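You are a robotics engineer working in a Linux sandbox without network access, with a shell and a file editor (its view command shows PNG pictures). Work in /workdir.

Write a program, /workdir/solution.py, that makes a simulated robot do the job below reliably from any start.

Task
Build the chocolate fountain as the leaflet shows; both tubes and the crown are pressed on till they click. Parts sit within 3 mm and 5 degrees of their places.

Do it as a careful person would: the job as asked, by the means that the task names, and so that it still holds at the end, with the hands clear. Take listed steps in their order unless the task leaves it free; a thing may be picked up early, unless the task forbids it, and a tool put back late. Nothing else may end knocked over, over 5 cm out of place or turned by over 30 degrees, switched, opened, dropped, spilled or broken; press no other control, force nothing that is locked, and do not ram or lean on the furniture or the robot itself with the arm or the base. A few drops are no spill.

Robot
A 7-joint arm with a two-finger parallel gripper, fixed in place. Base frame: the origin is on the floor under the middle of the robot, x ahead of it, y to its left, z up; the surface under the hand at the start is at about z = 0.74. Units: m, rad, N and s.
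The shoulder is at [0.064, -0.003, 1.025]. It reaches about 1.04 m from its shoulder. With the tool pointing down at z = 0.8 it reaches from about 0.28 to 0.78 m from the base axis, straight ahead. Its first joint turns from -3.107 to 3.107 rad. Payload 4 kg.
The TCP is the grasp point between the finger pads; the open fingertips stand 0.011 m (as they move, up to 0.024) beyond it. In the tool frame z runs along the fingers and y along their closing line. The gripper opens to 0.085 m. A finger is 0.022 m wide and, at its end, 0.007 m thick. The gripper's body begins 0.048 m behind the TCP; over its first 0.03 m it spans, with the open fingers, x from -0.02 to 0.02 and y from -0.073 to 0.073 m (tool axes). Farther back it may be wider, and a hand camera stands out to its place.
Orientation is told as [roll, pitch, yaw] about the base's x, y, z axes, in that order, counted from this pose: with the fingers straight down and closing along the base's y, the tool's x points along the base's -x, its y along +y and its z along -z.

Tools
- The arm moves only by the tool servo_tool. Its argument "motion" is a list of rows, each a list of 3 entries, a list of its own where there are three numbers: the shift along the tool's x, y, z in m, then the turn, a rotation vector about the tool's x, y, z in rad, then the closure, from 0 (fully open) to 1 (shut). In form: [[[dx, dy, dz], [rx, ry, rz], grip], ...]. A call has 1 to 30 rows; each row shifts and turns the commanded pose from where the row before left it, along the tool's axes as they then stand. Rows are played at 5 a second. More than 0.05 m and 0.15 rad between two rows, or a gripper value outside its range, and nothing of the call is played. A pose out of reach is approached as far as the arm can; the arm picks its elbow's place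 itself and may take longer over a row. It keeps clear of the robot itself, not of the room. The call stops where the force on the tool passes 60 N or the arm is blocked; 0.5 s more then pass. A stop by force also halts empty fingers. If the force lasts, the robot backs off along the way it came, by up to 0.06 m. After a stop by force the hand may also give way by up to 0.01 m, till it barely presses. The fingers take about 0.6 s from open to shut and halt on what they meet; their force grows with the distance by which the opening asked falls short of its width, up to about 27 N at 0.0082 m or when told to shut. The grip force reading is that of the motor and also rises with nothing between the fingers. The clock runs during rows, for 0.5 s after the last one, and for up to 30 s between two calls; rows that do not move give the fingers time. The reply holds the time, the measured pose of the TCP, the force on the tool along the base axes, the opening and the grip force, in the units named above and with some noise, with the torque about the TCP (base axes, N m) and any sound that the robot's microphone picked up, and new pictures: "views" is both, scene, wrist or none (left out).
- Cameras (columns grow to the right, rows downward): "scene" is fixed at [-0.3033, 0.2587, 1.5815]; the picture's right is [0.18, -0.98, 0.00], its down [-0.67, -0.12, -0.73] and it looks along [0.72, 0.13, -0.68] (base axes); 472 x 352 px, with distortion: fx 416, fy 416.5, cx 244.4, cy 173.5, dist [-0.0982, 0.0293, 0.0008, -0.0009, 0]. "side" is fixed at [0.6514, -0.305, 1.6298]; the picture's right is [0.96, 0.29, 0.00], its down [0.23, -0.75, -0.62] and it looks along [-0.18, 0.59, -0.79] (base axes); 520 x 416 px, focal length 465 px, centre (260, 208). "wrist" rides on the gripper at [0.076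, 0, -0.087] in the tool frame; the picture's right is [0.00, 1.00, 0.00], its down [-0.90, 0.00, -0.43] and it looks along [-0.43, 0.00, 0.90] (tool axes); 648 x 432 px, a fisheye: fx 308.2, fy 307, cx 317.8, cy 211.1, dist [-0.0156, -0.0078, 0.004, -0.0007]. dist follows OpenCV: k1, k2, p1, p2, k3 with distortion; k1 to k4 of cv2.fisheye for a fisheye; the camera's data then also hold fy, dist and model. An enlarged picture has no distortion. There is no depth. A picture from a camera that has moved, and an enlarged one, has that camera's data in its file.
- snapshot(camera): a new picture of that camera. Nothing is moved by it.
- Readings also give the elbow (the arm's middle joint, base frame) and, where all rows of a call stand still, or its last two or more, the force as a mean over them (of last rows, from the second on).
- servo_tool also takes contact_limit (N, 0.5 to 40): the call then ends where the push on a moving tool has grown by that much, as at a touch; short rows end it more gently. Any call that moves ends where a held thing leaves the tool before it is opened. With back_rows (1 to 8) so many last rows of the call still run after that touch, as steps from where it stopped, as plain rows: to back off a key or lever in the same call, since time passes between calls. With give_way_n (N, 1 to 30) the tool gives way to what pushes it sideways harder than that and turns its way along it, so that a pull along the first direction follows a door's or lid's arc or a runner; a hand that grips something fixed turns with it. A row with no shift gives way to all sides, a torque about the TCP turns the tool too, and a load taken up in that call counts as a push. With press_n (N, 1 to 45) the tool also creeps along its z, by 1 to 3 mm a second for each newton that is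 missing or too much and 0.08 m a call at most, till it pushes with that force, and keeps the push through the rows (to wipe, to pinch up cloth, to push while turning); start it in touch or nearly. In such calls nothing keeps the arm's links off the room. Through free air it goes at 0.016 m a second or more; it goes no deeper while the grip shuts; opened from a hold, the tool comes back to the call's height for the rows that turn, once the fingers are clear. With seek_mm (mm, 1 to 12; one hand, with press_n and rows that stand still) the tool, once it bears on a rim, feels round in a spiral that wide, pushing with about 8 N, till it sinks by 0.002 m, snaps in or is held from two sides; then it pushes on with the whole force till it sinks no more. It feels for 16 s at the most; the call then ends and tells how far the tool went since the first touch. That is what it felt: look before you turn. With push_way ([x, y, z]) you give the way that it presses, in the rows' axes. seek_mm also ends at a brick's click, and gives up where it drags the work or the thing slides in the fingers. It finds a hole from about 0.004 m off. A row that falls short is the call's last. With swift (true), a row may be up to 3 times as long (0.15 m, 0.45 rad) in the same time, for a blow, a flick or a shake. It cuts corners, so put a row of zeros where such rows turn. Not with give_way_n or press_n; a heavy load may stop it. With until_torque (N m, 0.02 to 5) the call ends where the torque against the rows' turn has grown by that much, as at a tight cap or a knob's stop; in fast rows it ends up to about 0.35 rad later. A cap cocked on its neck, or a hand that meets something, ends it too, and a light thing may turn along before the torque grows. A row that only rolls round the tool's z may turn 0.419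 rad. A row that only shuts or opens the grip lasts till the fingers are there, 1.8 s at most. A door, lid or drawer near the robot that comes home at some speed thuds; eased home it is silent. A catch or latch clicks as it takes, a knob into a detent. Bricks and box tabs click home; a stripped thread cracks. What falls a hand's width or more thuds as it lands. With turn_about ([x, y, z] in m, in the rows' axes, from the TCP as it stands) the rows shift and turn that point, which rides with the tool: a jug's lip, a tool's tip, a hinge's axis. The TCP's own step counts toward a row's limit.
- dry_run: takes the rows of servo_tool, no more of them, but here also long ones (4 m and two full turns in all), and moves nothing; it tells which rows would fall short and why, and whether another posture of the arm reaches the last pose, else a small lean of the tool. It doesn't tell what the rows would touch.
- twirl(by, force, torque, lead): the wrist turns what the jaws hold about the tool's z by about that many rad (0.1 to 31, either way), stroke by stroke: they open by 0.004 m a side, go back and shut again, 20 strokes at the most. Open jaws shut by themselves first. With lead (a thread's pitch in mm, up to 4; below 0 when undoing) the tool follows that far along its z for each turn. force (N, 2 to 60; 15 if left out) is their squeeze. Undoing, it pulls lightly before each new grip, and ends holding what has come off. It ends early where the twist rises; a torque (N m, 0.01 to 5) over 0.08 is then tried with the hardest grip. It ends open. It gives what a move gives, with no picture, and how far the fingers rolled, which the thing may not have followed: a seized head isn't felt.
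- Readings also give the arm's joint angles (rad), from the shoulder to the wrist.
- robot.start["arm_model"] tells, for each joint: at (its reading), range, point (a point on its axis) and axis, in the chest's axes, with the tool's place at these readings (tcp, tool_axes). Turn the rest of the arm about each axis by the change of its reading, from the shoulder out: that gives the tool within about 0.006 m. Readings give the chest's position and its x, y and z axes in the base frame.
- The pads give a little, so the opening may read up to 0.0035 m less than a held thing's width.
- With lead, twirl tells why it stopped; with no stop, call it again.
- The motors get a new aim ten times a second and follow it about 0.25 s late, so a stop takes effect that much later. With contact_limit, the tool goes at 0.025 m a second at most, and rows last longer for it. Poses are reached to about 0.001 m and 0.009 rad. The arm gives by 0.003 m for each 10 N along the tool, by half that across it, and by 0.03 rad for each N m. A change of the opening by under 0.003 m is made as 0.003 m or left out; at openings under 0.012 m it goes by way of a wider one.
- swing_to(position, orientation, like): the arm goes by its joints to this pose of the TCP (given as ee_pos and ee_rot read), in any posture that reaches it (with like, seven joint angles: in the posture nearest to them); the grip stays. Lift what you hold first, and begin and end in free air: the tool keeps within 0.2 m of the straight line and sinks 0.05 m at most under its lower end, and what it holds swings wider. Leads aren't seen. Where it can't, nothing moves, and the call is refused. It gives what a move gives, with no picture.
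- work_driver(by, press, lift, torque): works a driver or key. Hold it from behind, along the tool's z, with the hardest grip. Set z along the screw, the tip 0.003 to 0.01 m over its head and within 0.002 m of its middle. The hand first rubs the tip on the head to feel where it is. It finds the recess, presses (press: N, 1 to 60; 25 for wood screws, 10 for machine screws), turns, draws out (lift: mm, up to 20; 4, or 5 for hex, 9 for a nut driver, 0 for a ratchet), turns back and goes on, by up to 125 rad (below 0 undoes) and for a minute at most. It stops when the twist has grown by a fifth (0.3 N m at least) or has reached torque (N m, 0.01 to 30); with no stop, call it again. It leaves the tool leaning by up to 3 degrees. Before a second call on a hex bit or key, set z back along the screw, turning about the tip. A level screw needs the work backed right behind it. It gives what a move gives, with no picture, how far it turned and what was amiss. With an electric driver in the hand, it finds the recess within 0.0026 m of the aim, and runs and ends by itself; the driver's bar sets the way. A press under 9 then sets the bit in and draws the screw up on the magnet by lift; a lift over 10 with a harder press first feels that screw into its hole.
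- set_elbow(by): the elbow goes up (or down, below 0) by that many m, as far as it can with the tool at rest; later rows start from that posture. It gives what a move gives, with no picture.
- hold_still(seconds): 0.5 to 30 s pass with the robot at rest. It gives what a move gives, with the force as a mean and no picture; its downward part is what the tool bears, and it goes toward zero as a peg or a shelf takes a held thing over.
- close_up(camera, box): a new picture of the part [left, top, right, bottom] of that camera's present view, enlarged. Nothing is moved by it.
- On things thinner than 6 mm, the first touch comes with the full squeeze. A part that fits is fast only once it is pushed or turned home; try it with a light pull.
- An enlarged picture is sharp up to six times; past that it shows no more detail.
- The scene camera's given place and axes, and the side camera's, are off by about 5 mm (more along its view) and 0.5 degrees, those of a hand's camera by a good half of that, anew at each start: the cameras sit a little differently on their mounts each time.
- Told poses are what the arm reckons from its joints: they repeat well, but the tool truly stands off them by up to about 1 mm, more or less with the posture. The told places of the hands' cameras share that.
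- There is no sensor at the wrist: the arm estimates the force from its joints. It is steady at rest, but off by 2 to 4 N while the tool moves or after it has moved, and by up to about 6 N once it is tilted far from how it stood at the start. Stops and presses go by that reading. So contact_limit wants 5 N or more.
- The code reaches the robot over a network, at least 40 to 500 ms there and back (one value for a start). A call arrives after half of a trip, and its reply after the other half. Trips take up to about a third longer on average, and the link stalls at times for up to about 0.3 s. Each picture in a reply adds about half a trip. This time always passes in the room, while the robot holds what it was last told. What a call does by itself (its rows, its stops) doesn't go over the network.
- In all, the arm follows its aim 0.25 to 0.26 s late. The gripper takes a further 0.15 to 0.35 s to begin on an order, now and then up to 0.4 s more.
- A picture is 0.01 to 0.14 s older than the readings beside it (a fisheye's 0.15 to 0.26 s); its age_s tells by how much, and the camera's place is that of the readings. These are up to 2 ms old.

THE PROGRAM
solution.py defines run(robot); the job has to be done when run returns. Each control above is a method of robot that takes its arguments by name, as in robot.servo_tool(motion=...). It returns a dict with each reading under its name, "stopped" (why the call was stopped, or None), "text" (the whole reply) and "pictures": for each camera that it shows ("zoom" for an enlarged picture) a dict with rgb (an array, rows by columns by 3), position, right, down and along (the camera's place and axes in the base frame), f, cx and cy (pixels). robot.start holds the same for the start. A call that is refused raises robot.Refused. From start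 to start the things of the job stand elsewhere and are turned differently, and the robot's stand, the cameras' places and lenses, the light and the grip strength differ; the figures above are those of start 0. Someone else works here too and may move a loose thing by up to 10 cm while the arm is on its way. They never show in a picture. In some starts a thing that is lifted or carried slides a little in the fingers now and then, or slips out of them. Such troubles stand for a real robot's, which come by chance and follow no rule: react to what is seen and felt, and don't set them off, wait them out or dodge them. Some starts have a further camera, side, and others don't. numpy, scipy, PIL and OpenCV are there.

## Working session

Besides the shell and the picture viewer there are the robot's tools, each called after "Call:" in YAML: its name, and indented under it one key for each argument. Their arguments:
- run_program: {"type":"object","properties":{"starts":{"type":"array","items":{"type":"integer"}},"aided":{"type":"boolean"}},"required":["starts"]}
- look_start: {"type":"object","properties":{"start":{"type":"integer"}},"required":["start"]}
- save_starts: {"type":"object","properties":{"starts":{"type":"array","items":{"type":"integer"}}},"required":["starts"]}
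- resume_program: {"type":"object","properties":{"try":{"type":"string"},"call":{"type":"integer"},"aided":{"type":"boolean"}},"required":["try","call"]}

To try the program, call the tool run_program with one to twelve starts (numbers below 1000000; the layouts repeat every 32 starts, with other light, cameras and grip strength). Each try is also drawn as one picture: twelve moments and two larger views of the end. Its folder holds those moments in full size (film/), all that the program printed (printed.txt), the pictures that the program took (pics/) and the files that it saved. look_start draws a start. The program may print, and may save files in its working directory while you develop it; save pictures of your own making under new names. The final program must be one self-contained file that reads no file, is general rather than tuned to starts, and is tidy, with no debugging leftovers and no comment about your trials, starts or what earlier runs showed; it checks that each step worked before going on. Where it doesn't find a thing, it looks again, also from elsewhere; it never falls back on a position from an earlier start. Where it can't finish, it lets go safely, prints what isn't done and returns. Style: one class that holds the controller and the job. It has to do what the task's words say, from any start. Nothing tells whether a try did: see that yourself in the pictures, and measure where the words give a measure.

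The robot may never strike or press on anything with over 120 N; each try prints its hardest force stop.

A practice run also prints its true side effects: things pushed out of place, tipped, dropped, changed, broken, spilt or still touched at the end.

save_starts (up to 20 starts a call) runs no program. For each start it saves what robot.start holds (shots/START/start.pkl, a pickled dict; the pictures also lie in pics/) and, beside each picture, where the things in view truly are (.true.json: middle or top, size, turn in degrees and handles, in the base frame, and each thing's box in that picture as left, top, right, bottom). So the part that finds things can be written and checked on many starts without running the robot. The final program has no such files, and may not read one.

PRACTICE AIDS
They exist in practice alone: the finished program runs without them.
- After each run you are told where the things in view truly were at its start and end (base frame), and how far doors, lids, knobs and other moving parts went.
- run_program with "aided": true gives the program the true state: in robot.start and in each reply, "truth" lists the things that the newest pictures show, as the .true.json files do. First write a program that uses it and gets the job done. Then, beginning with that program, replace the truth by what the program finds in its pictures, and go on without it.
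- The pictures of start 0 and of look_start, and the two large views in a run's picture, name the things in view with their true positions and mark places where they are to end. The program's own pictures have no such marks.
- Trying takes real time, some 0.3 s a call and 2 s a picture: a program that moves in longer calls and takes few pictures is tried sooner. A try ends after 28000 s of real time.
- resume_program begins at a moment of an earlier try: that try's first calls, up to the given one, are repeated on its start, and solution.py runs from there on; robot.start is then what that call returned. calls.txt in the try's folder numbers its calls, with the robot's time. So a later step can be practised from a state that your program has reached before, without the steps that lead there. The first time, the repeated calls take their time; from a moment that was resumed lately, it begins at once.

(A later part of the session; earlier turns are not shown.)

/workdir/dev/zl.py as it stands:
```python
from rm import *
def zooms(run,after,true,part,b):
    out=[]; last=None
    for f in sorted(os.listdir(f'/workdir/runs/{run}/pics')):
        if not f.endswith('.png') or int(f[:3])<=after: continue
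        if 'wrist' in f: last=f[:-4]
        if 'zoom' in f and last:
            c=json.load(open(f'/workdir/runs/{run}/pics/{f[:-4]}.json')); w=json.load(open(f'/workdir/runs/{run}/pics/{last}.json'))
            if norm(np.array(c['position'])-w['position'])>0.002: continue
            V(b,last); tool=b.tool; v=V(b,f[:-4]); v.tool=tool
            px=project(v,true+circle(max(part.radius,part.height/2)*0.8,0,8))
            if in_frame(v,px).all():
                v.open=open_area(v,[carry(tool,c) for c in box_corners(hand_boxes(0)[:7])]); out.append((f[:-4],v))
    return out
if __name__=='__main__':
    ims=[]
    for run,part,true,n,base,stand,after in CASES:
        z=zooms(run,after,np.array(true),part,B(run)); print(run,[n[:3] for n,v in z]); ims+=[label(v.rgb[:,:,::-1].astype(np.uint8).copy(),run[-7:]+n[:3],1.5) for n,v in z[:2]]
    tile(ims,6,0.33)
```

```bash
cd /workdir/dev && for f in tail.py drop.py off.py pl1.py pl4.py pl5.py sf3.py lf2.py sum.sh lg.sh; do echo "#### $f"; cat $f; done
```

```text
#### tail.py

# ---- DEV
import time as _time, traceback as _tb, pickle as _pk
_N={'base':'fountain base','basin':'steel basin','auger':'white auger','crown':'steel crown','leaflet':'fountain leaflet'}
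np.set_printoptions(suppress=True,linewidth=200)
_LOG=open('log.txt','w')
def _log(*a):
    print(*a,file=_LOG); _LOG.flush()
class _Proxy:
    def __init__(s,robot): s._r=robot; s.start=robot.start; s.Refused=robot.Refused; s.n=0; s.q=None; s.truth={}
    def __getattr__(s,name):
        f=getattr(s._r,name)
        def call(**k):
            s.n+=1
            try: r=f(**k)
            except s.Refused as e:
                _log('  #%d %s REFUSED %s'%(s.n,name,e),{a:np.round(b,3).tolist() for a,b in k.items() if a!='motion'},s.q); raise
            s.q=r.get('joint angles',s.q)
            for t in r.get('truth') or []: s.truth[t['name']]=dict(t,n=s.n)
            o={a:b for a,b in k.items() if a not in('motion','position','orientation','like','box','camera')}
            if 'like' in k: o=str(np.round(k['like'],2))+' dq%.2f'%np.abs(np.array(s.q)-k['like']).max()
            if 'motion' in k:
                m=k['motion']; o='%s %dx d%s r%.1f'%(' '.join('%s=%s'%(a[:4],b) for a,b in o.items()),len(m),np.round(np.sum([x[0] for x in m],axis=0)*1e3,1),norm(np.sum([x[1] for x in m],axis=0))/DEG)
            if name not in('close_up','snapshot','hold_still') or r.get('heard'):
                _log('  #%d %.1f %s %s -> p%s f%s gap %.1f gf %.0f %s %s'%(s.n,r['t'],name[:5],o or '',np.round(np.array(r['ee_pos'])*1e3,1).tolist(),r['ft_force'],r['finger_gap']*1e3,r['grip_force'],'STOP '+str(r['stopped'])[11:17] if r['stopped'] else '','HEARD '+str(r['heard']) if r.get('heard') else ''))
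            if r.get('heard') or r.get('stopped') and 'changed by as much' not in r['stopped'] or 'seek_mm' in k: _log('     TEXT',' | '.join(l for l in r['text'].split('\n') if not l.startswith(('chest','elbow','joint','ee_','t:','ft_','finger','grip_','truth')))[:500])
            return r
        return call
def _ang(p):
    return 'tilt %.1f az %.0f yaw %.1f'%(np.degrees(np.arccos(np.clip(p[2,2],-1,1))),np.degrees(np.arctan2(p[1,2],p[0,2])),np.degrees(np.arctan2(p[1,0],p[0,0])))
class Dev(FountainBuilder):
    depth=0; fits=None
    def fit(s,view,part,pose,play,pivot=None):
        f=FountainBuilder.fit(s,view,part,pose,play,pivot)
        if s.fits is not None: s.fits.append((view,part,pose,f))
        return f
    def report(s,name):
        best={}
        for view,part,pose,f in s.fits:
            k=(id(view),part.name if name not in('search',) else '')
            if k not in best or f.score*min(f.count/100,1)>best[k][3].score*min(best[k][3].count/100,1): best[k]=(view,part,pose,f)
        for view,part,pose,f in best.values():
            t=s.robot.truth.get(_N.get(part.name,part.name)); m=middle(part,f.pose)
            e=' ERR %s tilt %s yaw %s (#%d)'%(np.round((m-t['centre'])*1e3,1),t['tilt'],t['yaw'],t['n']) if t else ''
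            _log('    fit[%s] %s %s score %.2f n %d at %s moved %s %s%s'%(name,'zoom' if view.lens is None else 'wide',part.name,f.score,f.count,np.round(m*1e3,1),np.round((m-middle(part,pose))*1e3,1),_ang(f.pose),e))
            if view.lens is None and name not in('search','calibrate'):
                im=view.rgb[:,:,::-1].astype(np.uint8).copy()
                for u in project(view,s.shown.get(id(f),np.zeros((0,3)))):
                    if np.abs(u).max()<5000: cv2.circle(im,tuple(int(a*8) for a in u),9,(0,255,0),-1,cv2.LINE_AA,3)
                cv2.putText(im,'%d %s %.2f'%(s.robot.n,name,f.score),(4,28),0,1,(0,255,255),2)
                cv2.imwrite('ov_%03d_%s.jpg'%(s.robot.n,part.name.replace(' ','_')),im)
        s.fits=[]
_fit0=Dev.fit
def _fit1(s,view,part,pose,play,pivot=None):
    f=_fit0(s,view,part,pose,play,pivot)
    if view.lens is None and f.score>0.1: s.shown[id(f)]=s.visible(view,s.tool,part,f.pose)[0]
    return f
Dev.fit=_fit1; Dev.shown={}
def _wrap(name,fits):
    f=getattr(FountainBuilder,name)
    def g(s,*a,**k):
        _log('%s%s %s'%('>'*(s.depth+1),name,' '.join(x.name for x in a if hasattr(x,'name'))))
        s.depth+=1; g0=s.grip; keep=s.fits; t0=_time.process_time()
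        if fits: s.fits=[]
        try:
            r=f(s,*a,**k)
            if name=='plan_take' and r is not None:
                h=inv(r[0]); _log('    plan lean %.0f gap %.0f cpu %.1f'%(np.degrees(np.arctan2(np.hypot(h[0,2],h[1,2])*np.sign(h[2,0]),-h[2,2])),r[1]*1e3,_time.process_time()-t0))
            if name=='calibrate': _log('    mount',np.round(s.mount[:3,3]*1e3,1),np.round(rotvec(s.mount)/DEG,2))
            if name=='check_grip' and s.held: _log('    grip change',np.round((s.grip-g0)[:3,3]*1e3,1),np.round(rotvec(s.grip@inv(g0))/DEG,1))
            if name=='find_pin': _log('    pin yaw',np.degrees(s.pin_yaw))
            return r
        except Exception as e:
            if not getattr(e,'seen',0): _log('    EXC in',name,repr(e)); e.seen=1
            raise
        finally:
            s.depth-=1
            if fits: s.report(name); s.fits=keep
    setattr(Dev,name,g)
for _n in 'first_survey survey add take seat press_home let_go plan_take look_past_load draw_back put_down move_closer pass_gate withdraw find press_on secure'.split():
    if hasattr(FountainBuilder,_n): _wrap(_n,False)
def _confirm(s,part,fits):
    keep=s.fits; s.fits=None
    out=list(FountainBuilder.confirm(s,part,fits)); t=s.robot.truth.get(_N.get(part.name,part.name)); s.fits=keep
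    _log('    confirm first',' | '.join('%.2f %s %s'%(merit(f),np.round(middle(part,f.pose)*1e3),_ang(f.pose)) for f in fits[:3]))
    _log('    confirm then ',' | '.join('%.2f %s %s'%(m,np.round(middle(part,p)*1e3),_ang(p)) for m,p in out),'TRUE',t and (t['centre'],t['tilt'],t['yaw']))
    return out
Dev.confirm=_confirm
_wrap('search_fallen',False)
for _n in 'search calibrate find_pin measure locate check_grip is_seated'.split():
    if hasattr(FountainBuilder,_n): _wrap(_n,True)
def _ff(s):
    f=FountainBuilder.fit_fountain(s); t=s.robot.truth.get('fountain base')
    _log('    fountain', f and 'score %.2f n %d at %s moved %s ERR %s'%(f.score,f.count,np.round(f.pose[:3,3]*1e3,1),np.round((f.pose-s.places['base'])[:3,3]*1e3,1),t and np.round((f.pose[:2,3]-t['centre'][:2])*1e3,1)))
    return f
Dev.fit_fountain=_ff
def run(robot):
    b=Dev(_Proxy(robot)); t0=_time.process_time()
    try: b.build()
    except Exception:
        _log(_tb.format_exc()); print(_tb.format_exc()[-300:])
    _log('END t %.0f calls %d cpu %.0f'%(b.reply['t'],b.robot.n,_time.process_time()-t0))
#### drop.py

# ---- DEV drops
class Dropper(Dev):
    WHICH=None; STOP=None
    def __init__(s,robot):
        Dev.__init__(s,robot); s.rng=np.random.default_rng(int(abs(robot.start['ee_pos'][0]*1e4+robot.start['pictures']['wrist']['f']*1e3))); s.done=set(); s.armed=False
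    def fall(s,way=0*Z):
        _log('    FORCED DROP',s.held.name,np.round(middle(s.held,s.tool@s.grip)*1e3),_ang(s.tool@s.grip),np.round(way*1e3))
        c=float(np.clip(1-(s.gap+0.012)/0.085,0,1)); d=(way@s.tool[:3,:3]).tolist(); s.armed=False
        s.robot.servo_tool(motion=[[d,[0,0,0],1.0]]*1+[[d,[0,0,0],c]]*3+[[[0,0,0],[0,0,0],c]]*3)
        s.robot.servo_tool(motion=[[[0,0,0],[0,0,0],1.0]]*4)
        s.robot.snapshot(camera='scene'); t=s.robot.truth.get(_N.get(s.held.name,s.held.name))
        _log('    LANDED',t and (t['name'],t['centre'],t['tilt'],t['n']-s.robot.n))
        s.pause()
    def take(s,part,grip,gap):
        Dev.take(s,part,grip,gap)
        if part.name not in s.done and (s.WHICH is None or part in s.WHICH):
            s.done.add(part.name)
            if s.rng.random()<0.35: s.fall()
            else: s.armed=True
    def swing(s,target,joints):
        if s.armed and s.held:
            way=target[:3,3]-s.tool[:3,3]; share=min(s.rng.uniform(0.0,0.10)/max(norm(way),1e-3),0.6)
            q=s.joints+(joints-s.joints)*share
            Dev.swing(s,s.forward(q),q)
            way=s.forward(q+(joints-q)*0.2)[:3,3]-s.forward(q)[:3,3]; way[2]=max(way[2],0)
            s.fall(way/max(norm(way),1e-4)*s.rng.uniform(0.005,0.025))
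        Dev.swing(s,target,joints)
    def add(s,part):
        if part is s.STOP: raise SystemError('stop')
        Dev.add(s,part)
def run(robot):
    b=Dropper(_Proxy(robot)); t0=_time.process_time()
    try: b.build()
    except SystemError: print('reached stop')
    except Exception:
        _log(_tb.format_exc()); print(_tb.format_exc()[-300:])
    _log('END t %.0f calls %d cpu %.0f'%(b.reply['t'],b.robot.n,_time.process_time()-t0))
#### off.py
import sys,re; sys.path.insert(0,'/workdir/dev')
from dv import *
import sol
from sol import *
np.set_printoptions(suppress=True,linewidth=200,precision=1)
def B(run):
    k=int(run.split('start')[1])
    b=FountainBuilder(SimpleNamespace(start=pickle.load(open(f'/workdir/shots/{k}/start.pkl','rb'))))
    m=re.findall(r'mount \[(.*?)\] \[(.*?)\]',open(f'/workdir/runs/{run}/log.txt').read())[-1]
    b.mount=shift(np.array(m[0].split(),float)*MM)@turn(np.array(m[1].split(),float)*DEG); b.run=run; b.gap=0
    return b
def V(b,name,gap=None):
    p=load(f'/workdir/runs/{b.run}/pics/{name}')
    if gap is not None: b.gap=gap
    v=make_view(p,b.mount)
    if 'wrist' in name: b.tool=camera_pose(p)@inv(b.camera)
    else: b.tool=None
    if b.tool is not None: v.open=open_area(v,[carry(b.tool,c) for c in box_corners(hand_boxes(b.gap)[:7])])
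    return v
def ang(p): return 'tilt %.1f az %.0f'%(np.degrees(np.arccos(np.clip(p[2,2],-1,1))),np.degrees(np.arctan2(p[1,2],p[0,2])))
#### pl1.py
import sys; sys.path.insert(0,'/workdir/dev')
from dv import *
from sol import *
np.set_printoptions(suppress=True,linewidth=200)
N={'base':'fountain base','basin':'steel basin','auger':'white auger','crown':'steel crown','leaflet':'fountain leaflet'}
def truth(k):
    T={t['name']:t for f in glob.glob(f'/workdir/shots/{k}/pics/*.true.json') for t in json.load(open(f))['things']}
    try: T.update(json.load(open('/workdir/runs/010_start%d/log.json'%(96+k)))['truth'])
    except Exception: pass
    T.setdefault('auger stand',T['white auger']);return T
def world(k,flip=0):
    b=FountainBuilder(SimpleNamespace(start=pickle.load(open(f'/workdir/shots/{k}/start.pkl','rb'))));T=truth(k)
    b.pin_yaw=T['fountain base']['yaw']*DEG
    for n,p in b.things.items():
        t=T.get(N.get(n,n))
        if t is None or p is AUGER: continue
        if p is LEAFLET: b.places[n]=shift([*t['centre'][:2],TABLE])@turn(Z,(t['yaw']+90)*DEG)
        else: b.note(p,resting(p,t['centre'],p.rests[0]*DEG if t['tilt']>45 else 0,(t['yaw']+180*flip*(t['tilt']>45))*DEG))
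    return b
def lean(grip): 
    h=inv(grip);return np.degrees(np.arctan2(h[2,0],-h[2,2]))
if __name__=='__main__':
  for k in range(int(sys.argv[1]),int(sys.argv[2])):
   for flip in (0,1):
    b=world(k,flip);o=[]
    for part in STEPS:
        if flip==0 or 'tube' in part.name:
            t0=time.time();g=b.plan_take(part,b.places[part.name],b.seats(part))
            if g is None:o.append('%s NONE(%.1fs)'%(part.name[:4],time.time()-t0))
            else:
                g,gap=g;P=b.places[part.name];o.append('%s %3.0f%s%s'%(part.name[:2],lean(g),'n' if gap<part.band[2]*MM+.01 else '',' roll%.0f'%np.degrees(np.arcsin((P@inv(g))[2,1])) if abs((P@inv(g))[2,1])>.05 else '')+('(%.0fs)'%(time.time()-t0) if time.time()-t0>4 else ''))
        b.built.append(part);b.note(BASE,b.places['base']);b.auger_is_loose|=part is AUGER
    print(k if not flip else ' //',' | '.join(o),end='\n' if flip else '')
#### pl4.py
from rm3 import *
def PP(part,c,tilt,az): return shift(np.array(c))@turn(Z,az*DEG)@turn(Y,tilt*DEG)@shift(-part.height/2*Z)
C=[('026_start10',AUGER,[.197,.758,.7765],89,135,1,[.383,.504]),('026_start12',AUGER,[.274,.629,.759],81,155,1,[.433,.398]),
('027_start30',AUGER,[.145,.546,.7527],90,83,1,[.432,.314]),('027_start6',CROWN,[.142,.591,.763],151,62,7,[.417,.404]),
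('027_start19',SMALL_TIER,[.554,.454,.956],40,136,6,[.557,.452]),('027_start16',STEPPED_TUBE,[.425,.493,.76],96.6,122,4,[.355,.584]),('027_start16',STEPPED_TUBE,[.425,.493,.76],96.6,-58,4,[.355,.584])]
def setup(c):
    run,part,m,tilt,az,n,base=c
    w=pl1.world(int(run.split('start')[1])%32); b=world2(run,n,base,None,part); b.pin_yaw=w.pin_yaw; b.note(BASE,b.places['base'])
    b.vacated=[middle(p,w.places[p.name]) for p in STEPS[:n] if p.radius>0.045]
    b.places[part.name]=PP(part,m,tilt,az); return b,part,b.places[part.name]
if __name__=='__main__':
  for c in C:
    b,part,pose=setup(c); t0=time.time(); g=b.plan_take(part,pose,b.seats(part))
    t1=time.time(); stay=b.plan_take(part,pose,np.array([shift(0.0*Z)@pose]))
    print(c[0],part.name,'seat',g and round(pl1.lean(g[0])),'%.0fs'%(t1-t0),'| any grip',stay and round(pl1.lean(stay[0])),'| parkings',len(b.parkings(part,pose)))
#### pl5.py
from pl4 import *
for c in C[3:4]:
    b,part,pose=setup(c)
    for spot in b.vacated:
        for tilt,az in ((180,0),(104,0),(104,90),(104,180),(104,270)):
            p=resting(part,spot,tilt*DEG,az*DEG); t0=time.time(); g=b.plan_take(part,p,b.seats(part))
            print(spot*1e3,tilt,az,g and round(pl1.lean(g[0])),'%.0fs'%(time.time()-t0))
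c=('027_start16',STEPPED_TUBE,[.425,.491,.76],96.6,-120,4,[.355,.584])
b,part,pose=setup(c); t0=time.time(); g=b.plan_take(part,pose,b.seats(part)); print('stepped',g and pl1.lean(g[0]),time.time()-t0)
stay=b.plan_take(part,pose,np.array([pose])); print(stay and pl1.lean(stay[0]),len(b.parkings(part,pose)),b.vacated)
#### sf3.py
from rm4 import *
import copy
data=[]
for run,part,true,n,base,stand,after in CASES[:0]:
    b=world2(run,n,base,stand,part)
    for name,v in zooms(run,after,np.array(true),part,b)[:3]: data.append((run,name,b,v,part,np.array(true),TR[run]))
b=world2('028_start45',1,[.4492,.4173],None,AUGER)
for after,upto,true,tr in ((230,244,[.377,.437,.841],(70,164)),(303,318,[.462,.447,.827],(102,-162))):
    for name,v in [z for z in zooms('028_start45',after,np.array(true),AUGER,b) if int(z[0][:3])<upto][:4]: data.append(('028_start45',name,b,v,AUGER,np.array(true),tr))
for run,name,b,v0,part,true,tr in data:
    b.tool=v0.tool; o=[]
    eye=v0.pose[:3,3]; spot=true+[0.03,-0.035,0]; spot=spot+(eye-spot)*(TABLE-spot[2])/(eye[2]-spot[2])
    t,a=np.array(tr)*DEG; ax=np.array([np.sin(t)*np.cos(a),np.sin(t)*np.sin(a),np.cos(t)])
    ok=lambda p: norm(middle(part,p)-true)<0.022 and abs(p[:3,2]@ax)>0.96
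    for bw in (2,6):
        sol.BW=bw; v=copy.deepcopy(v0); b.zoom=lambda pts:v
        tw=sorted(b.guesses(part,spot),key=merit,reverse=True)
        o.append('%.2f/%.2f'%(max([merit(f) for f in tw if ok(f.pose)],default=0),max([merit(f) for f in tw if not ok(f.pose)],default=0)))
    print(run[-7:],name[:3],*o)
#### lf2.py
from off import *
b=FountainBuilder(SimpleNamespace(start=pickle.load(open('/workdir/shots/0/start.pkl','rb'))))
ims=[]
for d,n in (('027_start27','034'),('023_start4','037'),('024_start11','008'),('030_start43','035'),('028_start8','025'),('028_start8','008')):
    p=load(f'/workdir/runs/{d}/pics/{n}_wrist'); v=make_view(p,np.eye(4)); b.gap=0; b.tool=camera_pose(p)@inv(b.camera); v.open=open_area(v,b.blinds())
    fit=b.fit(v,LEAFLET,leaflet_pose(v),freedom(15,15,2,yaw=4)); im=np.ascontiguousarray(p['rgb'][:,:,::-1])
    for u in project(v,b.visible(v,b.tool,LEAFLET,fit.pose)[0]): cv2.circle(im,tuple(int(a) for a in u),2,(0,255,0),-1)
    ims.append(label(im,d+' %.2f'%fit.score,0.8))
tile(ims,3,0.75)
#### sum.sh
#!/bin/bash
for d in /workdir/runs/$1_start*; do echo -n "${d##*start}: "; grep "LANDED\|HEARD\|EXC\|>press_on\|REFUSED\|>move_closer\|>put_down\|Traceback" $d/log.txt | sed -E -e 's/^ *#([0-9]+) .*HEARD (.*)/#\1:\2/' -e 's/^ *#([0-9]+) .*REFUSED.*/#\1:REF/' -e "s/.*EXC in (\w+) \w+\('(.*)'\)/[\1: \2]/" -e 's/^>+//' | tr '\n' ' '; echo; done
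#### lg.sh
#!/bin/bash
# usage: lg.sh run 'from regex' 'to regex'
awk -v a="$2" -v b="$3" '$0~a&&!d{p=1} p&&b!=""&&$0~b{p=0;d=1} p' /workdir/runs/$1/log.txt | sed -e 's/  */ /g' -e 's/\[ /[/g' -e 's/, /,/g' | cut -c1-190
```

```bash
cd /workdir && grep -l ">press_on" runs/0[2-3]*/log.txt | tr '\n' ' '; echo; for d in $(grep -l ">press_on" runs/0[2-3]*/log.txt | head -4); do echo == $d; grep -A22 ">press_on" $d/log.txt | head -50 | sed -e 's/  */ /g' | cut -c1-170; done 2>/dev/null | head -120; cat dev/rm3.py dev/rm4.py dev/dv.py
```

```text
runs/024_start11/log.txt runs/024_start20/log.txt runs/024_start21/log.txt runs/024_start26/log.txt runs/027_start9/log.txt runs/030_start19/log.txt runs/030_start40/log.txt runs/030_start42/log.txt 
== runs/024_start11/log.txt
== runs/024_start20/log.txt
== runs/024_start21/log.txt
== runs/024_start26/log.txt
from rm import *
import pl1
def world2(run,n,base,stand,part):
    b=B(run); w=pl1.world(int(run.split('start')[1])%32); b.places=w.places; b.auger_is_loose=True
    b.built=STEPS[:n]; b.note(BASE,shift([*base,TABLE])); b.places.pop(part.name,None); return b
def wipe(b,v,mode):
    for name,pose in b.places.items():
        th=b.things[name]
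        if th is LEAFLET or mode=='hull': cv2.fillConvexPoly(v.open,silhouette(v,carry(pose,th.cloud)),0)
        else:
            p,d=b.visible(v,b.tool,th,pose)
            if len(p): cv2.polylines(v.open,np.int32(np.rint(project(v,p[:,None]+[[-0.004],[0.004]]*d[:,None]))),False,0,2)
if __name__=='__main__':
  data=[]
  for run,part,true,n,base,stand,after in CASES:
    b=world2(run,n,base,stand,part); true=np.array(true); k=0
    for name in pics(run,after)[:8]:
        v=V(b,name); px=project(v,true)
        if norm(true[:2]-v.pose[:2,3])>0.3 or v.open[int(px[1]),int(px[0])]<.5: continue
        k+=1
        if k>2: break
        wipe(b,v,'line')
        spot=np.r_[true[:2]+[0.07,-0.08],TABLE+0.02] if true[2]<0.79 else np.r_[true[:2]+[0.07,-0.08],TABLE+0.07] if true[2]<.9 else np.r_[base,TABLE+0.21]
        data.append((run,name,v,part,spot,0.2 if true[2]<.9 else 0.06,px))
  for K in (40,120,400):
    def edge_field(rgb,seen):
        down,right=np.gradient(rgb,axis=(0,1)); field=((right+1j*down)**2).sum(axis=2); return field*seen/(np.abs(field)+K)
    sol.edge_field=edge_field; o=[]
    for run,name,v,part,spot,reach,px in data:
        c=sorted(best_shifts(v,part,spot,reach),key=lambda e:-e[0]); d=[norm(project(v,middle(part,p))-px) for s,p in c]
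        r=next((i for i,x in enumerate(d) if x<12),-1); f=next(i for i,x in enumerate(d) if x>=12)
        o.append('%s:%d %.2f/%.2f t%.0f'%(run[-2:].strip('t'),r,c[r][0],c[f][0],np.degrees(np.arccos(c[r][1][2,2]))))
    print(K,' | '.join(o))
from zl import *
from rm3 import world2,wipe
TR={'026_start10':(89,135),'026_start12':(81,155),'026_start0':(0,0),'026_start8':(90,15),'026_start14':(0,0),'027_start30':(90,83),'027_start6':(151,36)}
def dataset(k=3):
  data=[]
  for run,part,true,n,base,stand,after in CASES[:7]:
    b=world2(run,n,base,stand,part); true=np.array(true)
    for name,v in zooms(run,after,true,part,b)[:k]:
        b.tool=v.tool; wipe(b,v,'line'); data.append((run,name,b,v,part,true))
  return data
if __name__=='__main__':
  data=dataset()
  for cfg in [(60,2,3,1.0),(20,2,3,1.0),(200,1,3,1.0),(60,2,3,0.5),(60,2,1,1.0),(60,1,4,1.0)]:
    sol.KK,sol.PW,sol.DL,sol.BG=cfg; o=[];t0=time.time()
    for run,name,b,v,part,true in data:
        spot=true+[0.03,-0.035,0]; spot+=(v.pose[:3,3]-spot)/(v.pose[2,3]-spot[2])*0.008
        c=sorted(best_shifts(v,part,spot,0.07),key=lambda e:-e[0]); t,a=np.array(TR[run])*DEG; ax=np.array([np.sin(t)*np.cos(a),np.sin(t)*np.sin(a),np.cos(t)])
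        good=[norm(project(v,middle(part,p))-project(v,true))/v.focal[0]*.45<0.014 and p[:3,2]@ax>0.9 for s,p in c[:300]]
        r=good.index(True) if any(good) else -1
        o.append('%s:%d'%(run[-2:].strip('t'),r))
    print(cfg,' '.join(o),'%.1fs'%((time.time()-t0)/len(data)))
import sys,json,glob,os,time,pickle
import numpy as np, cv2
def load(p):
    p=p[:-4] if p.endswith('.png') else p
    c=json.load(open(p+'.json')); c['rgb']=cv2.imread(p+'.png')[:,:,::-1].copy(); return c
def draw(view,pts,project,col=(0,255,0),im=None,r=10):
    im=view.rgb[:,:,::-1].astype(np.uint8).copy() if im is None else im
    for u in project(view,pts):
        if np.abs(u).max()<5000: cv2.circle(im,tuple(int(a*8) for a in u),r,col,-1,cv2.LINE_AA,3)
    return im
def tile(ims,cols,scale=1,out='/workdir/dev/t.png'):
    h=max(i.shape[0] for i in ims);w=max(i.shape[1] for i in ims);o=[]
    for i in ims:
        c=np.zeros((h,w,3),np.uint8);c[:i.shape[0],:i.shape[1]]=i
        o.append(cv2.resize(c,None,fx=scale,fy=scale,interpolation=cv2.INTER_AREA))
    while len(o)%cols:o.append(o[0]*0)
    cv2.imwrite(out,np.vstack([np.hstack(o[i:i+cols]) for i in range(0,len(o),cols)]))
def label(im,t,s=1.0):
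    cv2.putText(im,t,(4,int(28*s)),0,s,(0,255,255),2); return im
```

```bash
cd /workdir && for d in runs/024_start11 runs/024_start21 runs/030_start19 runs/030_start42; do echo == $d; grep -B6 -A18 ">press_on" $d/log.txt | head -34 | sed -e 's/  */ /g' | cut -c1-150; done 2>/dev/null
```

```text
== runs/024_start11
 #402 551.6 servo 4x d[ 0.9 -0.1 -10.7] r0.0 -> p[389.6, 509.8, 980.1] f[0.6, 0.0, 0.9] gap 50.0 gf 27 
 #403 553.6 servo 4x d[0. 0. 0.] r0.0 -> p[389.6, 509.8, 980.1] f[0.7, -0.2, 0.5] gap 68.0 gf 0 
 #404 556.0 servo 9x d[ -0. -0. -90.] r0.0 -> p[385.5, 502.6, 1070.0] f[0.4, 0.5, 0.5] gap 68.0 gf 0 
>>is_seated crown
 fit[is_seated] zoom crown score 0.75 n 171 at [389.6 509. 964.6] moved [ 0. -0.8 0.6] tilt 0.0 az -162 yaw -13.3 ERR [ 1.6 -1. 0.6] tilt 0 yaw -109.0
>secure 
>>press_on small tier
>>>find base
 #406 557.3 swing [ 1. 0.77 0. 0.74 0. 1.63 -0.01] dq0.00 -> p[389.1, 509.5, 1035.7] f[-0.9, -0.5, -0.4] gap 68.0 gf 0 
 #408 560.2 servo 4x d[0. 0. 0.] r0.0 -> p[389.2, 509.3, 1035.5] f[-0.8, -0.3, -0.3] gap 62.0 gf 0 
 fountain score 0.59 n 515 at [389.9 509.4 740.8] moved [ 0.3 -0.5 0.8] ERR [ 2.9 -0.6]
 #410 564.8 servo cont=7 17x d[-0.2 0.5 84. ] r0.0 -> p[389.7, 509.7, 951.8] f[0.2, 0.5, 0.2] gap 62.0 gf 0 
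 #411 565.6 servo 1x d[-0.1 0.3 0.3] r0.0 -> p[389.7, 509.6, 952.2] f[0.2, 0.4, 0.2] gap 62.0 gf 0 
 #412 566.4 servo 1x d[-0. 0.2 0.6] r0.0 -> p[389.5, 509.8, 951.1] f[0.2, 0.4, 0.3] gap 62.0 gf 0 
 #413 567.1 servo 1x d[-0.1 0.4 -0.2] r0.0 -> p[390.5, 509.1, 951.0] f[0.3, 0.5, -0.1] gap 62.0 gf 0 
 #414 567.9 servo 1x d[-0.1 -0.4 -0.3] r0.0 -> p[390.4, 509.1, 951.0] f[0.2, 0.3, -0.1] gap 62.0 gf 0 
 #415 568.7 servo 1x d[-0. -0.4 -0.3] r0.0 -> p[389.7, 509.6, 952.1] f[0.4, 0.2, 0.1] gap 62.0 gf 0 
 #416 570.9 servo cont=7 8x d[ 0. 0. 22.] r0.0 -> p[389.6, 510.6, 942.0] f[-1.0, -0.7, 3.9] gap 60.8 gf 10 STOP row 8: 
>>>press_home small tier
 #417 572.1 servo 2x d[-0. 0. 2.] r0.0 -> p[389.1, 509.5, 942.1] f[-1.0, -0.1, 2.3] gap 60.8 gf 9 STOP row 2: 
 TEXT moment: [0.04, -0.35, -0.02] | stopped in row 2: the held thing left the tool; the commanded pose is now the measured one
 #418 573.1 servo 2x d[0. 0. 2.] r0.0 -> p[389.1, 509.5, 942.1] f[-1.4, -0.5, 4.9] gap 60.8 gf 8 
 #419 574.3 servo 3x d[0. 0. 2.] r0.0 -> p[389.2, 509.7, 942.1] f[-1.7, -1.3, 7.7] gap 60.8 gf 8 
 #420 575.3 servo 2x d[0. 0. 2.] r0.0 -> p[389.4, 510.3, 942.0] f[-2.0, -1.6, 10.2] gap 60.8 gf 9 
 #421 576.5 servo 3x d[0. 0. 2.] r0.0 -> p[389.6, 510.6, 941.9] f[-2.1, -1.9, 12.7] gap 61.2 gf 9 
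== runs/024_start21
 #442 644.5 servo 5x d[ 1.1 -0. -12.3] r0.0 -> p[511.2, 393.5, 980.2] f[1.5, -1.4, 1.8] gap 51.2 gf 30 
 #443 646.4 servo 4x d[0. 0. 0.] r0.0 -> p[510.5, 393.6, 980.1] f[1.1, -1.1, 1.1] gap 68.0 gf 0 
 #444 649.0 servo 10x d[ 0. -0. -90.] r0.0 -> p[504.3, 388.2, 1069.3] f[1.8, -0.9, -0.3] gap 68.0 gf 0 
>>is_seated crown
 fit[is_seated] zoom crown score 0.67 n 170 at [511.5 393.9 964.3] moved [ 0.1 -1.1 0.3] tilt 0.2 az -37 yaw 41.2 ERR [0.5 0.9 0.3] tilt 0 yaw 47.0 (#
>secure 
>>press_on small tier
>>>find base
 #446 650.5 swing [0.72 0.75 0. 0.79 0. 1.61 0. ] dq0.03 -> p[511.7, 395.1, 1035.2] f[-0.7, -1.5, 1.8] gap 68.0 gf 0 
 #448 653.4 servo 4x d[0. 0. 0.] r0.0 -> p[511.5, 395.0, 1035.4] f[0.5, -1.2, 1.5] gap 62.0 gf 0 
 fountain score 0.54 n 530 at [511.7 394.4 741.1] moved [ 0.4 -0.5 1.1] ERR [0.7 1.4]
 #450 658.2 servo cont=7 17x d[-0.1 0.7 84. ] r0.0 -> p[511.8, 395.1, 951.7] f[-0.1, -0.7, 1.6] gap 62.0 gf 0 
 #451 659.0 servo 1x d[-0.4 0.3 0.2] r0.0 -> p[511.8, 395.1, 952.2] f[-0.1, -0.7, 2.0] gap 62.0 gf 0 
 #452 659.9 servo 1x d[-0.4 0.3 0.6] r0.0 -> p[511.5, 393.8, 951.2] f[0.1, -0.6, 1.7] gap 62.0 gf 0 
 #453 660.7 servo 1x d[ 0.4 -0.2 -0.1] r0.0 -> p[511.5, 393.8, 951.1] f[0.0, -0.6, 1.6] gap 62.0 gf 0 
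 #454 661.6 servo 1x d[ 0.4 -0.2 -0.2] r0.0 -> p[511.7, 395.0, 951.2] f[1.3, -1.0, 1.2] gap 62.0 gf 0 
 #455 662.4 servo 1x d[-0.3 0.3 -0.1] r0.0 -> p[511.5, 394.0, 952.1] f[0.9, 0.3, 0.1] gap 62.0 gf 0 
 #456 664.5 servo cont=7 8x d[ 0. -0. 22.] r0.0 -> p[512.5, 394.3, 946.8] f[-1.1, -1.3, 8.0] gap 54.0 gf 5 STOP row 7: 
>>>press_home small tier
 #457 665.8 servo 2x d[-0. -0. 2.] r0.0 -> p[512.0, 394.9, 943.7] f[0.5, -0.9, 1.5] gap 62.5 gf 0 STOP row 2: 
 TEXT moment: [0.02, 0.11, 0.02] | stopped in row 2: the held thing left the tool; the commanded pose is now the measured one
 #458 666.8 servo 2x d[-0. -0. 2.] r0.0 -> p[512.6, 394.8, 942.6] f[0.1, -0.9, 2.0] gap 62.5 gf 0 
 #459 667.8 servo 2x d[-0. -0. 2.] r0.0 -> p[513.1, 394.9, 941.3] f[0.8, -1.4, 3.7] gap 63.3 gf 2 
 #460 669.4 servo 2x d[-0. -0. 2.] r0.0 -> p[512.8, 395.2, 943.2] f[0.5, -1.1, 8.4] gap 61.2 gf 24 HEARD snap
 TEXT moment: [-0.21, 0.01, 0.04] | heard: snap
== runs/030_start19
 #655 1187.4 servo 5x d[ 4. 0.1 -11.7] r0.0 -> p[556.5, 450.2, 987.6] f[0.1, 0.7, 0.7] gap 51.7 gf 25 
 #656 1189.6 servo 4x d[0. 0. 0.] r0.0 -> p[556.6, 450.2, 987.6] f[0.5, 0.8, -0.2] gap 68.4 gf 0 
 #657 1192.5 servo 10x d[ 0. 0. -90.] r0.0 -> p[533.7, 432.5, 1073.7] f[0.3, -0.8, 0.2] gap 68.4 gf 0 
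>>is_seated crown
 fit[is_seated] zoom crown score 0.67 n 179 at [556.4 451.5 964.7] moved [-0.7 -0.2 0.7] tilt 0.1 az -23 yaw -30.4 ERR [-0.6 0.5 0.7] tilt 0 yaw 106.0
>secure 
>>press_on small tier
>>>find base
 EXC in press_on RuntimeError('the small tier cannot be reached')
>draw_back 
 #659 1195.2 servo 4x d[0. 0. 0.] r0.0 -> p[533.9, 432.5, 1073.2] f[0.4, -0.7, 0.4] gap 68.4 gf 0 
 #660 1198.1 servo 10x d[ -0. 0. -90.] r0.0 -> p[511.1, 414.2, 1158.6] f[-1.0, 0.6, -1.2] gap 68.4 gf 0 
>secure 
>>press_on small tier
>>>find base
 EXC in press_on RuntimeError('the small tier cannot be reached')
>draw_back 
>secure 
>>press_on small tier
>>>find base
 EXC in press_on RuntimeError('the small tier cannot be reached')
>draw_back 
>secure 
>>press_on small tier
>>>find base
 EXC in press_on RuntimeError('the small tier cannot be reached')
>draw_back 
>secure 
>>press_on small tier
>>>find base
 EXC in press_on RuntimeError('the small tier cannot be reached')
>draw_back 
>secure 
>>press_on small tier
== runs/030_start42
 #703 977.4 servo 4x d[ 1. 0.1 -11.9] r0.0 -> p[382.1, 504.0, 988.4] f[0.3, -1.9, 1.2] gap 51.5 gf 38 
 #704 979.1 servo 4x d[0. 0. 0.] r0.0 -> p[382.1, 504.0, 988.5] f[0.5, -1.5, 0.5] gap 68.5 gf 0 
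 #705 981.7 servo 10x d[ 0. -0. -90.] r0.0 -> p[376.5, 498.0, 1078.3] f[-0.7, 0.9, -1.1] gap 68.5 gf 0 
>>is_seated crown
 fit[is_seated] zoom crown score 0.69 n 172 at [382.1 504.3 964.4] moved [ 0.3 -1.1 0.4] tilt 0.3 az -17 yaw -33.5 ERR [-0.9 -0.7 0.4] tilt 0 yaw 113.
>secure 
>>press_on small tier
>>>find base
 #707 983.0 swing [ 1. 0.74 0. 0.79 0. 1.6 -0.02] dq0.01 -> p[382.1, 505.3, 1035.2] f[-0.3, -1.3, 0.5] gap 68.5 gf 0 
 #709 985.9 servo 4x d[0. 0. 0.] r0.0 -> p[381.9, 505.2, 1035.4] f[-0.4, -1.5, 0.7] gap 62.3 gf 0 
 fountain score 0.44 n 528 at [381.9 504.9 741.4] moved [ 0.2 -0.4 1.4] ERR [-1.1 0.9]
 #711 990.7 servo cont=7 17x d[-0.3 0.4 84. ] r0.0 -> p[381.6, 505.2, 951.5] f[-0.8, -0.2, -0.4] gap 62.3 gf 0 
 #712 992.7 servo cont=7 8x d[ 0. -0. 22.] r0.0 -> p[382.7, 505.9, 942.7] f[-1.8, 0.2, 2.8] gap 60.8 gf 8 STOP row 7: HEARD snap
 TEXT moment: [-0.04, -0.03, -0.05] | heard: snap | stopped in row 7: the force on the tool changed by as much as was asked; the commanded pose now li
>>>press_home small tier
 #713 993.9 servo 19x d[ 0.6 0.2 -92.7] r0.0 -> p[381.3, 505.8, 956.9] f[-1.8, -0.8, -2.4] gap 61.1 gf 0 STOP row 4: 
 TEXT moment: [0.04, -0.16, -0.15] | stopped in row 4: the held thing left the tool; the commanded pose is now the measured one
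>withdraw 
 #714 996.0 servo 8x d[ 0.4 0.3 -143.1] r0.0 -> p[381.1, 506.4, 1099.8] f[-0.4, 0.1, -2.6] gap 62.3 gf 0 
END t 996 calls 714 cpu 84
```

```bash
cd /workdir && for d in runs/024_start11 runs/024_start20 runs/024_start21 runs/024_start26 runs/027_start9 runs/030_start19 runs/030_start40 runs/030_start42; do echo == $d; grep "HEARD\|>press_\|>seat \|>secure" $d/log.txt | sed -e 's/  */ /g' -e 's/servo.*-> //' | cut -c1-110 | grep -v "seat basin\|seat auger\|tier$" | tr '\n' '|' | cut -c1-1100; echo; done 2>/dev/null
```

```text
== runs/024_start11
>>seat long tube|>>>press_home long tube| #165 218.6 p[374.5, 512.8, 888.6] f[-3.3, -0.4, 20.4] gap 32.8 gf 30 HEARD snap|>>seat stepped tube|>>>press_home stepped tube| #257 353.4 p[375.0, 510.1, 913.7] f[-8.9, -0.7, 20.6] gap 39.6 gf 30 HEARD snap|>secure |>>seat crown|>>>press_home crown| #388 538.2 p[388.7, 509.7, 987.3] f[0.0, -1.4, 8.3] gap 51.2 gf 30 HEARD snap, pop|>secure | #422 577.4 p[389.2, 510.6, 941.5] f[-2.7, -1.8, 15.1] gap 61.6 gf 10 HEARD snap|

== runs/024_start20
>>seat long tube|>>>press_home long tube| #201 338.2 p[536.3, 400.7, 884.3] f[-3.8, -1.6, 19.3] gap 32.8 gf 33 HEARD snap|>>seat stepped tube|>>>press_home stepped tube| #285 493.3 p[538.9, 403.4, 919.1] f[-5.1, -2.3, 18.6] gap 40.0 gf 33 HEARD snap| #432 773.2 p[535.8, 414.5, 956.7] f[0.6, -1.7, 1.5] gap 38.9 gf 31 STOP row 12 HEARD pop|>secure | #449 800.8 p[534.2, 414.6, 937.3] f[-0.5, -0.7, 0.2] gap 66.4 gf 1 HEARD snap|>>seat crown| #483 851.4 p[534.3, 414.4, 988.5] f[0.4, -0.8, -0.9] gap 50.4 gf 33 STOP row 5: HEARD snap, pop|>>>press_home crown|>secure | #520 899.8 p[535.0, 414.8, 943.0] f[0.7, -1.9, 4.6] gap 60.8 gf 10 STOP row 8: HEARD snap|

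== runs/024_start21
>>seat long tube|>>>press_home long tube| #195 272.3 p[516.7, 381.3, 890.6] f[-4.9, -6.9, 23.4] gap 32.8 gf 31 HEARD snap|>>seat stepped tube| #250 367.6 swing [ 0.11 0.74 0. 1.06 0.03 0.63 -0.07] dq0.02 -> p[847.6, 79.9, 1027.0] f[3.0, -1.3, 1.5] gap |>>seat stepped tube|>>>press_home stepped tube| #304 442.1 p[503.4, 400.5, 923.3] f[0.2, -4.1, 17.5] gap 39.5 gf 30 HEARD snap|>secure |>>seat crown|>>>press_home crown| #426 629.0 p[510.9, 393.4, 987.7] f[1.6, -2.1, 9.1] gap 51.5 gf 30 HEARD snap, pop|>secure | #460 669.4 p[512.8, 395.2, 943.2] f[0.5, -1.1, 8.4] gap 61.2 gf 24 HEARD snap|

== runs/024_start26
>>seat long tube|>>>press_home long tube| #177 257.5 p[490.5, 409.3, 888.6] f[-4.2, 1.3, 20.5] gap 32.6 gf 27 HEARD snap|>>seat stepped tube|>>>press_home stepped tube| #265 387.6 p[497.3, 407.9, 921.2] f[-4.6, -1.2, 28.5] gap 40.1 gf 27 HEARD snap|>secure |>>seat crown|>>seat crown|>>>press_home crown| #410 596.0 p[507.3, 401.5, 987.8] f[-1.4, -1.9, 8.9] gap 51.3 gf 26 HEARD snap, pop|>secure | #439 631.2 p[508.9, 401.6, 944.1] f[-0.9, -2.9, 0.5] gap 61.9 gf 0 STOP row 2: HEARD snap|

== runs/027_start9
>>seat long tube|>>>press_home long tube| #219 373.2 p[502.0, 396.7, 892.9] f[-4.2, -5.8, 18.9] gap 32.7 gf 43 HEARD snap|>>seat stepped tube|>>seat stepped tube|>>>press_home stepped tube| #367 636.8 p[500.8, 393.5, 916.8] f[2.4, -4.4, 19.9] gap 39.7 gf 41 HEARD snap| #391 685.8 p[806.7, 242.3, 922.9] f[2.4, -2.6, 0.9] gap 58.3 gf 0 HEARD thud|>secure |>>seat crown| #527 921.2 p[287.3, 444.3, 934.4] f[-2.0, -2.0, 0.2] gap 63.7 gf 0 HEARD thud|>>seat crown|>>>press_home crown| #578 992.8 p[496.0, 405.0, 988.1] f[-1.7, -1.7, 7.1] gap 51.6 gf 42 HEARD snap, pop|>secure | #599 1024.1 p[497.1, 405.6, 942.2] f[-1.9, 0.3, 5.2] gap 61.6 gf 4 HEARD snap|

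== runs/030_start19
 #49 97.6 p[392.1, 582.4, 909.5] f[1.2, -0.5, -0.3] gap 39.1 gf 0 HEARD thud|>>seat long tube|>>seat long tube|>>>press_home long tube| #270 492.9 p[561.7, 438.4, 887.0] f[-3.1, -4.1, 16.9] gap 32.5 gf 26 HEARD snap| #293 539.8 p[760.1, 365.4, 941.6] f[-1.6, 0.3, -1.8] gap 51.7 gf 0 HEARD thud|>>seat stepped tube| #357 670.9 p[724.4, 137.9, 865.2] f[0.3, 0.5, -0.3] gap 51.7 gf 0 HEARD thud|>>seat stepped tube|>>>press_home stepped tube| #428 788.5 p[544.9, 454.0, 908.7] f[-6.1, -2.0, 18.9] gap 39.5 gf 25 HEARD snap|>secure |>>seat crown| #594 1090.3 p[489.8, 332.2, 979.3] f[0.5, -0.1, 0.7] gap 62.3 gf 0 HEARD thud|>>seat crown|>>>press_home crown| #642 1171.3 p[556.2, 450.4, 990.1] f[-2.0, -1.2, 8.2] gap 51.7 gf 26 HEARD snap, pop|>secure |>secure |>secure |>secure |>secure |>secure |>secure |>secure |>secure |>secure |>secure |>secure |

== runs/030_start40
 #63 89.6 p[281.2, 460.8, 922.8] f[0.5, 0.1, 0.2] gap 39.3 gf 0 HEARD thud|>>seat long tube|>>>press_home long tube| #385 549.2 p[374.2, 357.9, 887.5] f[-4.0, -1.5, 1.7] gap 32.5 gf 38 STOP row 2: HEARD snap| #412 595.2 p[543.3, 233.0, 947.9] f[-1.6, 1.7, -0.5] gap 50.7 gf 0 HEARD thud|>>seat stepped tube|>>seat stepped tube|>>>press_home stepped tube| #543 786.3 p[373.1, 360.6, 921.8] f[-2.2, -4.7, 20.2] gap 39.5 gf 38 HEARD snap| #566 823.8 p[718.2, 260.5, 946.9] f[-1.9, 0.7, 0.0] gap 60.1 gf 0 HEARD thud|>secure |>>seat crown|>>seat crown|>>>press_home crown| #765 1076.6 p[381.2, 357.4, 987.1] f[0.4, 0.3, 8.5] gap 50.4 gf 38 HEARD snap, pop|>secure | #791 1104.9 p[380.8, 355.7, 940.9] f[0.8, 0.9, 2.4] gap 62.9 gf 9 STOP row 2: HEARD snap|

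== runs/030_start42
 #63 90.1 p[248.4, 563.0, 910.7] f[-0.7, 0.2, 0.5] gap 38.4 gf 0 HEARD thud|>>seat long tube|>>seat long tube|>>>press_home long tube| #265 363.7 p[369.1, 506.2, 884.3] f[-5.7, -3.0, 19.0] gap 32.5 gf 37 HEARD snap| #292 405.4 p[527.4, 400.8, 920.7] f[-0.4, -0.5, -2.0] gap 51.2 gf 0 HEARD thud|>>seat stepped tube| #387 559.7 p[534.7, 248.6, 915.0] f[-0.9, 0.0, 0.4] gap 52.1 gf 0 HEARD thud|>>seat stepped tube|>>>press_home stepped tube| #440 627.4 p[368.8, 503.7, 913.4] f[-5.7, -2.6, 21.2] gap 39.7 gf 38 HEARD snap| #533 773.8 p[266.2, 406.9, 1003.1] f[-2.5, -0.1, 1.0] gap 51.5 gf 0 HEARD thud|>secure |>>seat crown|>>>press_home crown| #691 967.3 p[382.5, 504.7, 988.7] f[-1.3, -0.7, 7.1] gap 51.5 gf 38 HEARD snap, pop|>secure | #712 992.7 p[382.7, 505.9, 942.7] f[-1.8, 0.2, 2.8] gap 60.8 gf 8 STOP row 7: HEARD snap|
```

```bash
cd /workdir && for d in $(grep -l "pop" runs/0[01]*/log.txt runs/02[0-3]*/log.txt 2>/dev/null); do echo -n "${d#runs/}: "; grep "HEARD\|>press_\|>seat \|>secure" $d | sed -e 's/  */ /g' -e 's/servo.*-> //' -e 's/p\[[0-9.]*, [0-9.]*, /z/' | cut -c1-90 | grep -A3 -B2 "pop" | tr '\n' '|' | cut -c1-520; echo; done 2>/dev/null | head -30
```

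```text
016_start0/log.txt: >>seat crown|>>>press_home | #369 570.8 z987.2] f[0.6, -0.6, 7.8] gap 51.1 gf 26 HEARD snap, pop|

023_start4/log.txt: >secure |>>seat crown| #378 506.9 z986.2] f[-0.1, 2.4, -0.3] gap 51.5 gf 30 STOP row 4: HEARD snap, pop| #379 508.0 hold_ {'seconds': 0.5} -> z986.5] f[-0.5, 2.0, -1.0] gap 51.5 gf 30 HEARD snap|>>>press_home crown|>secure |
```

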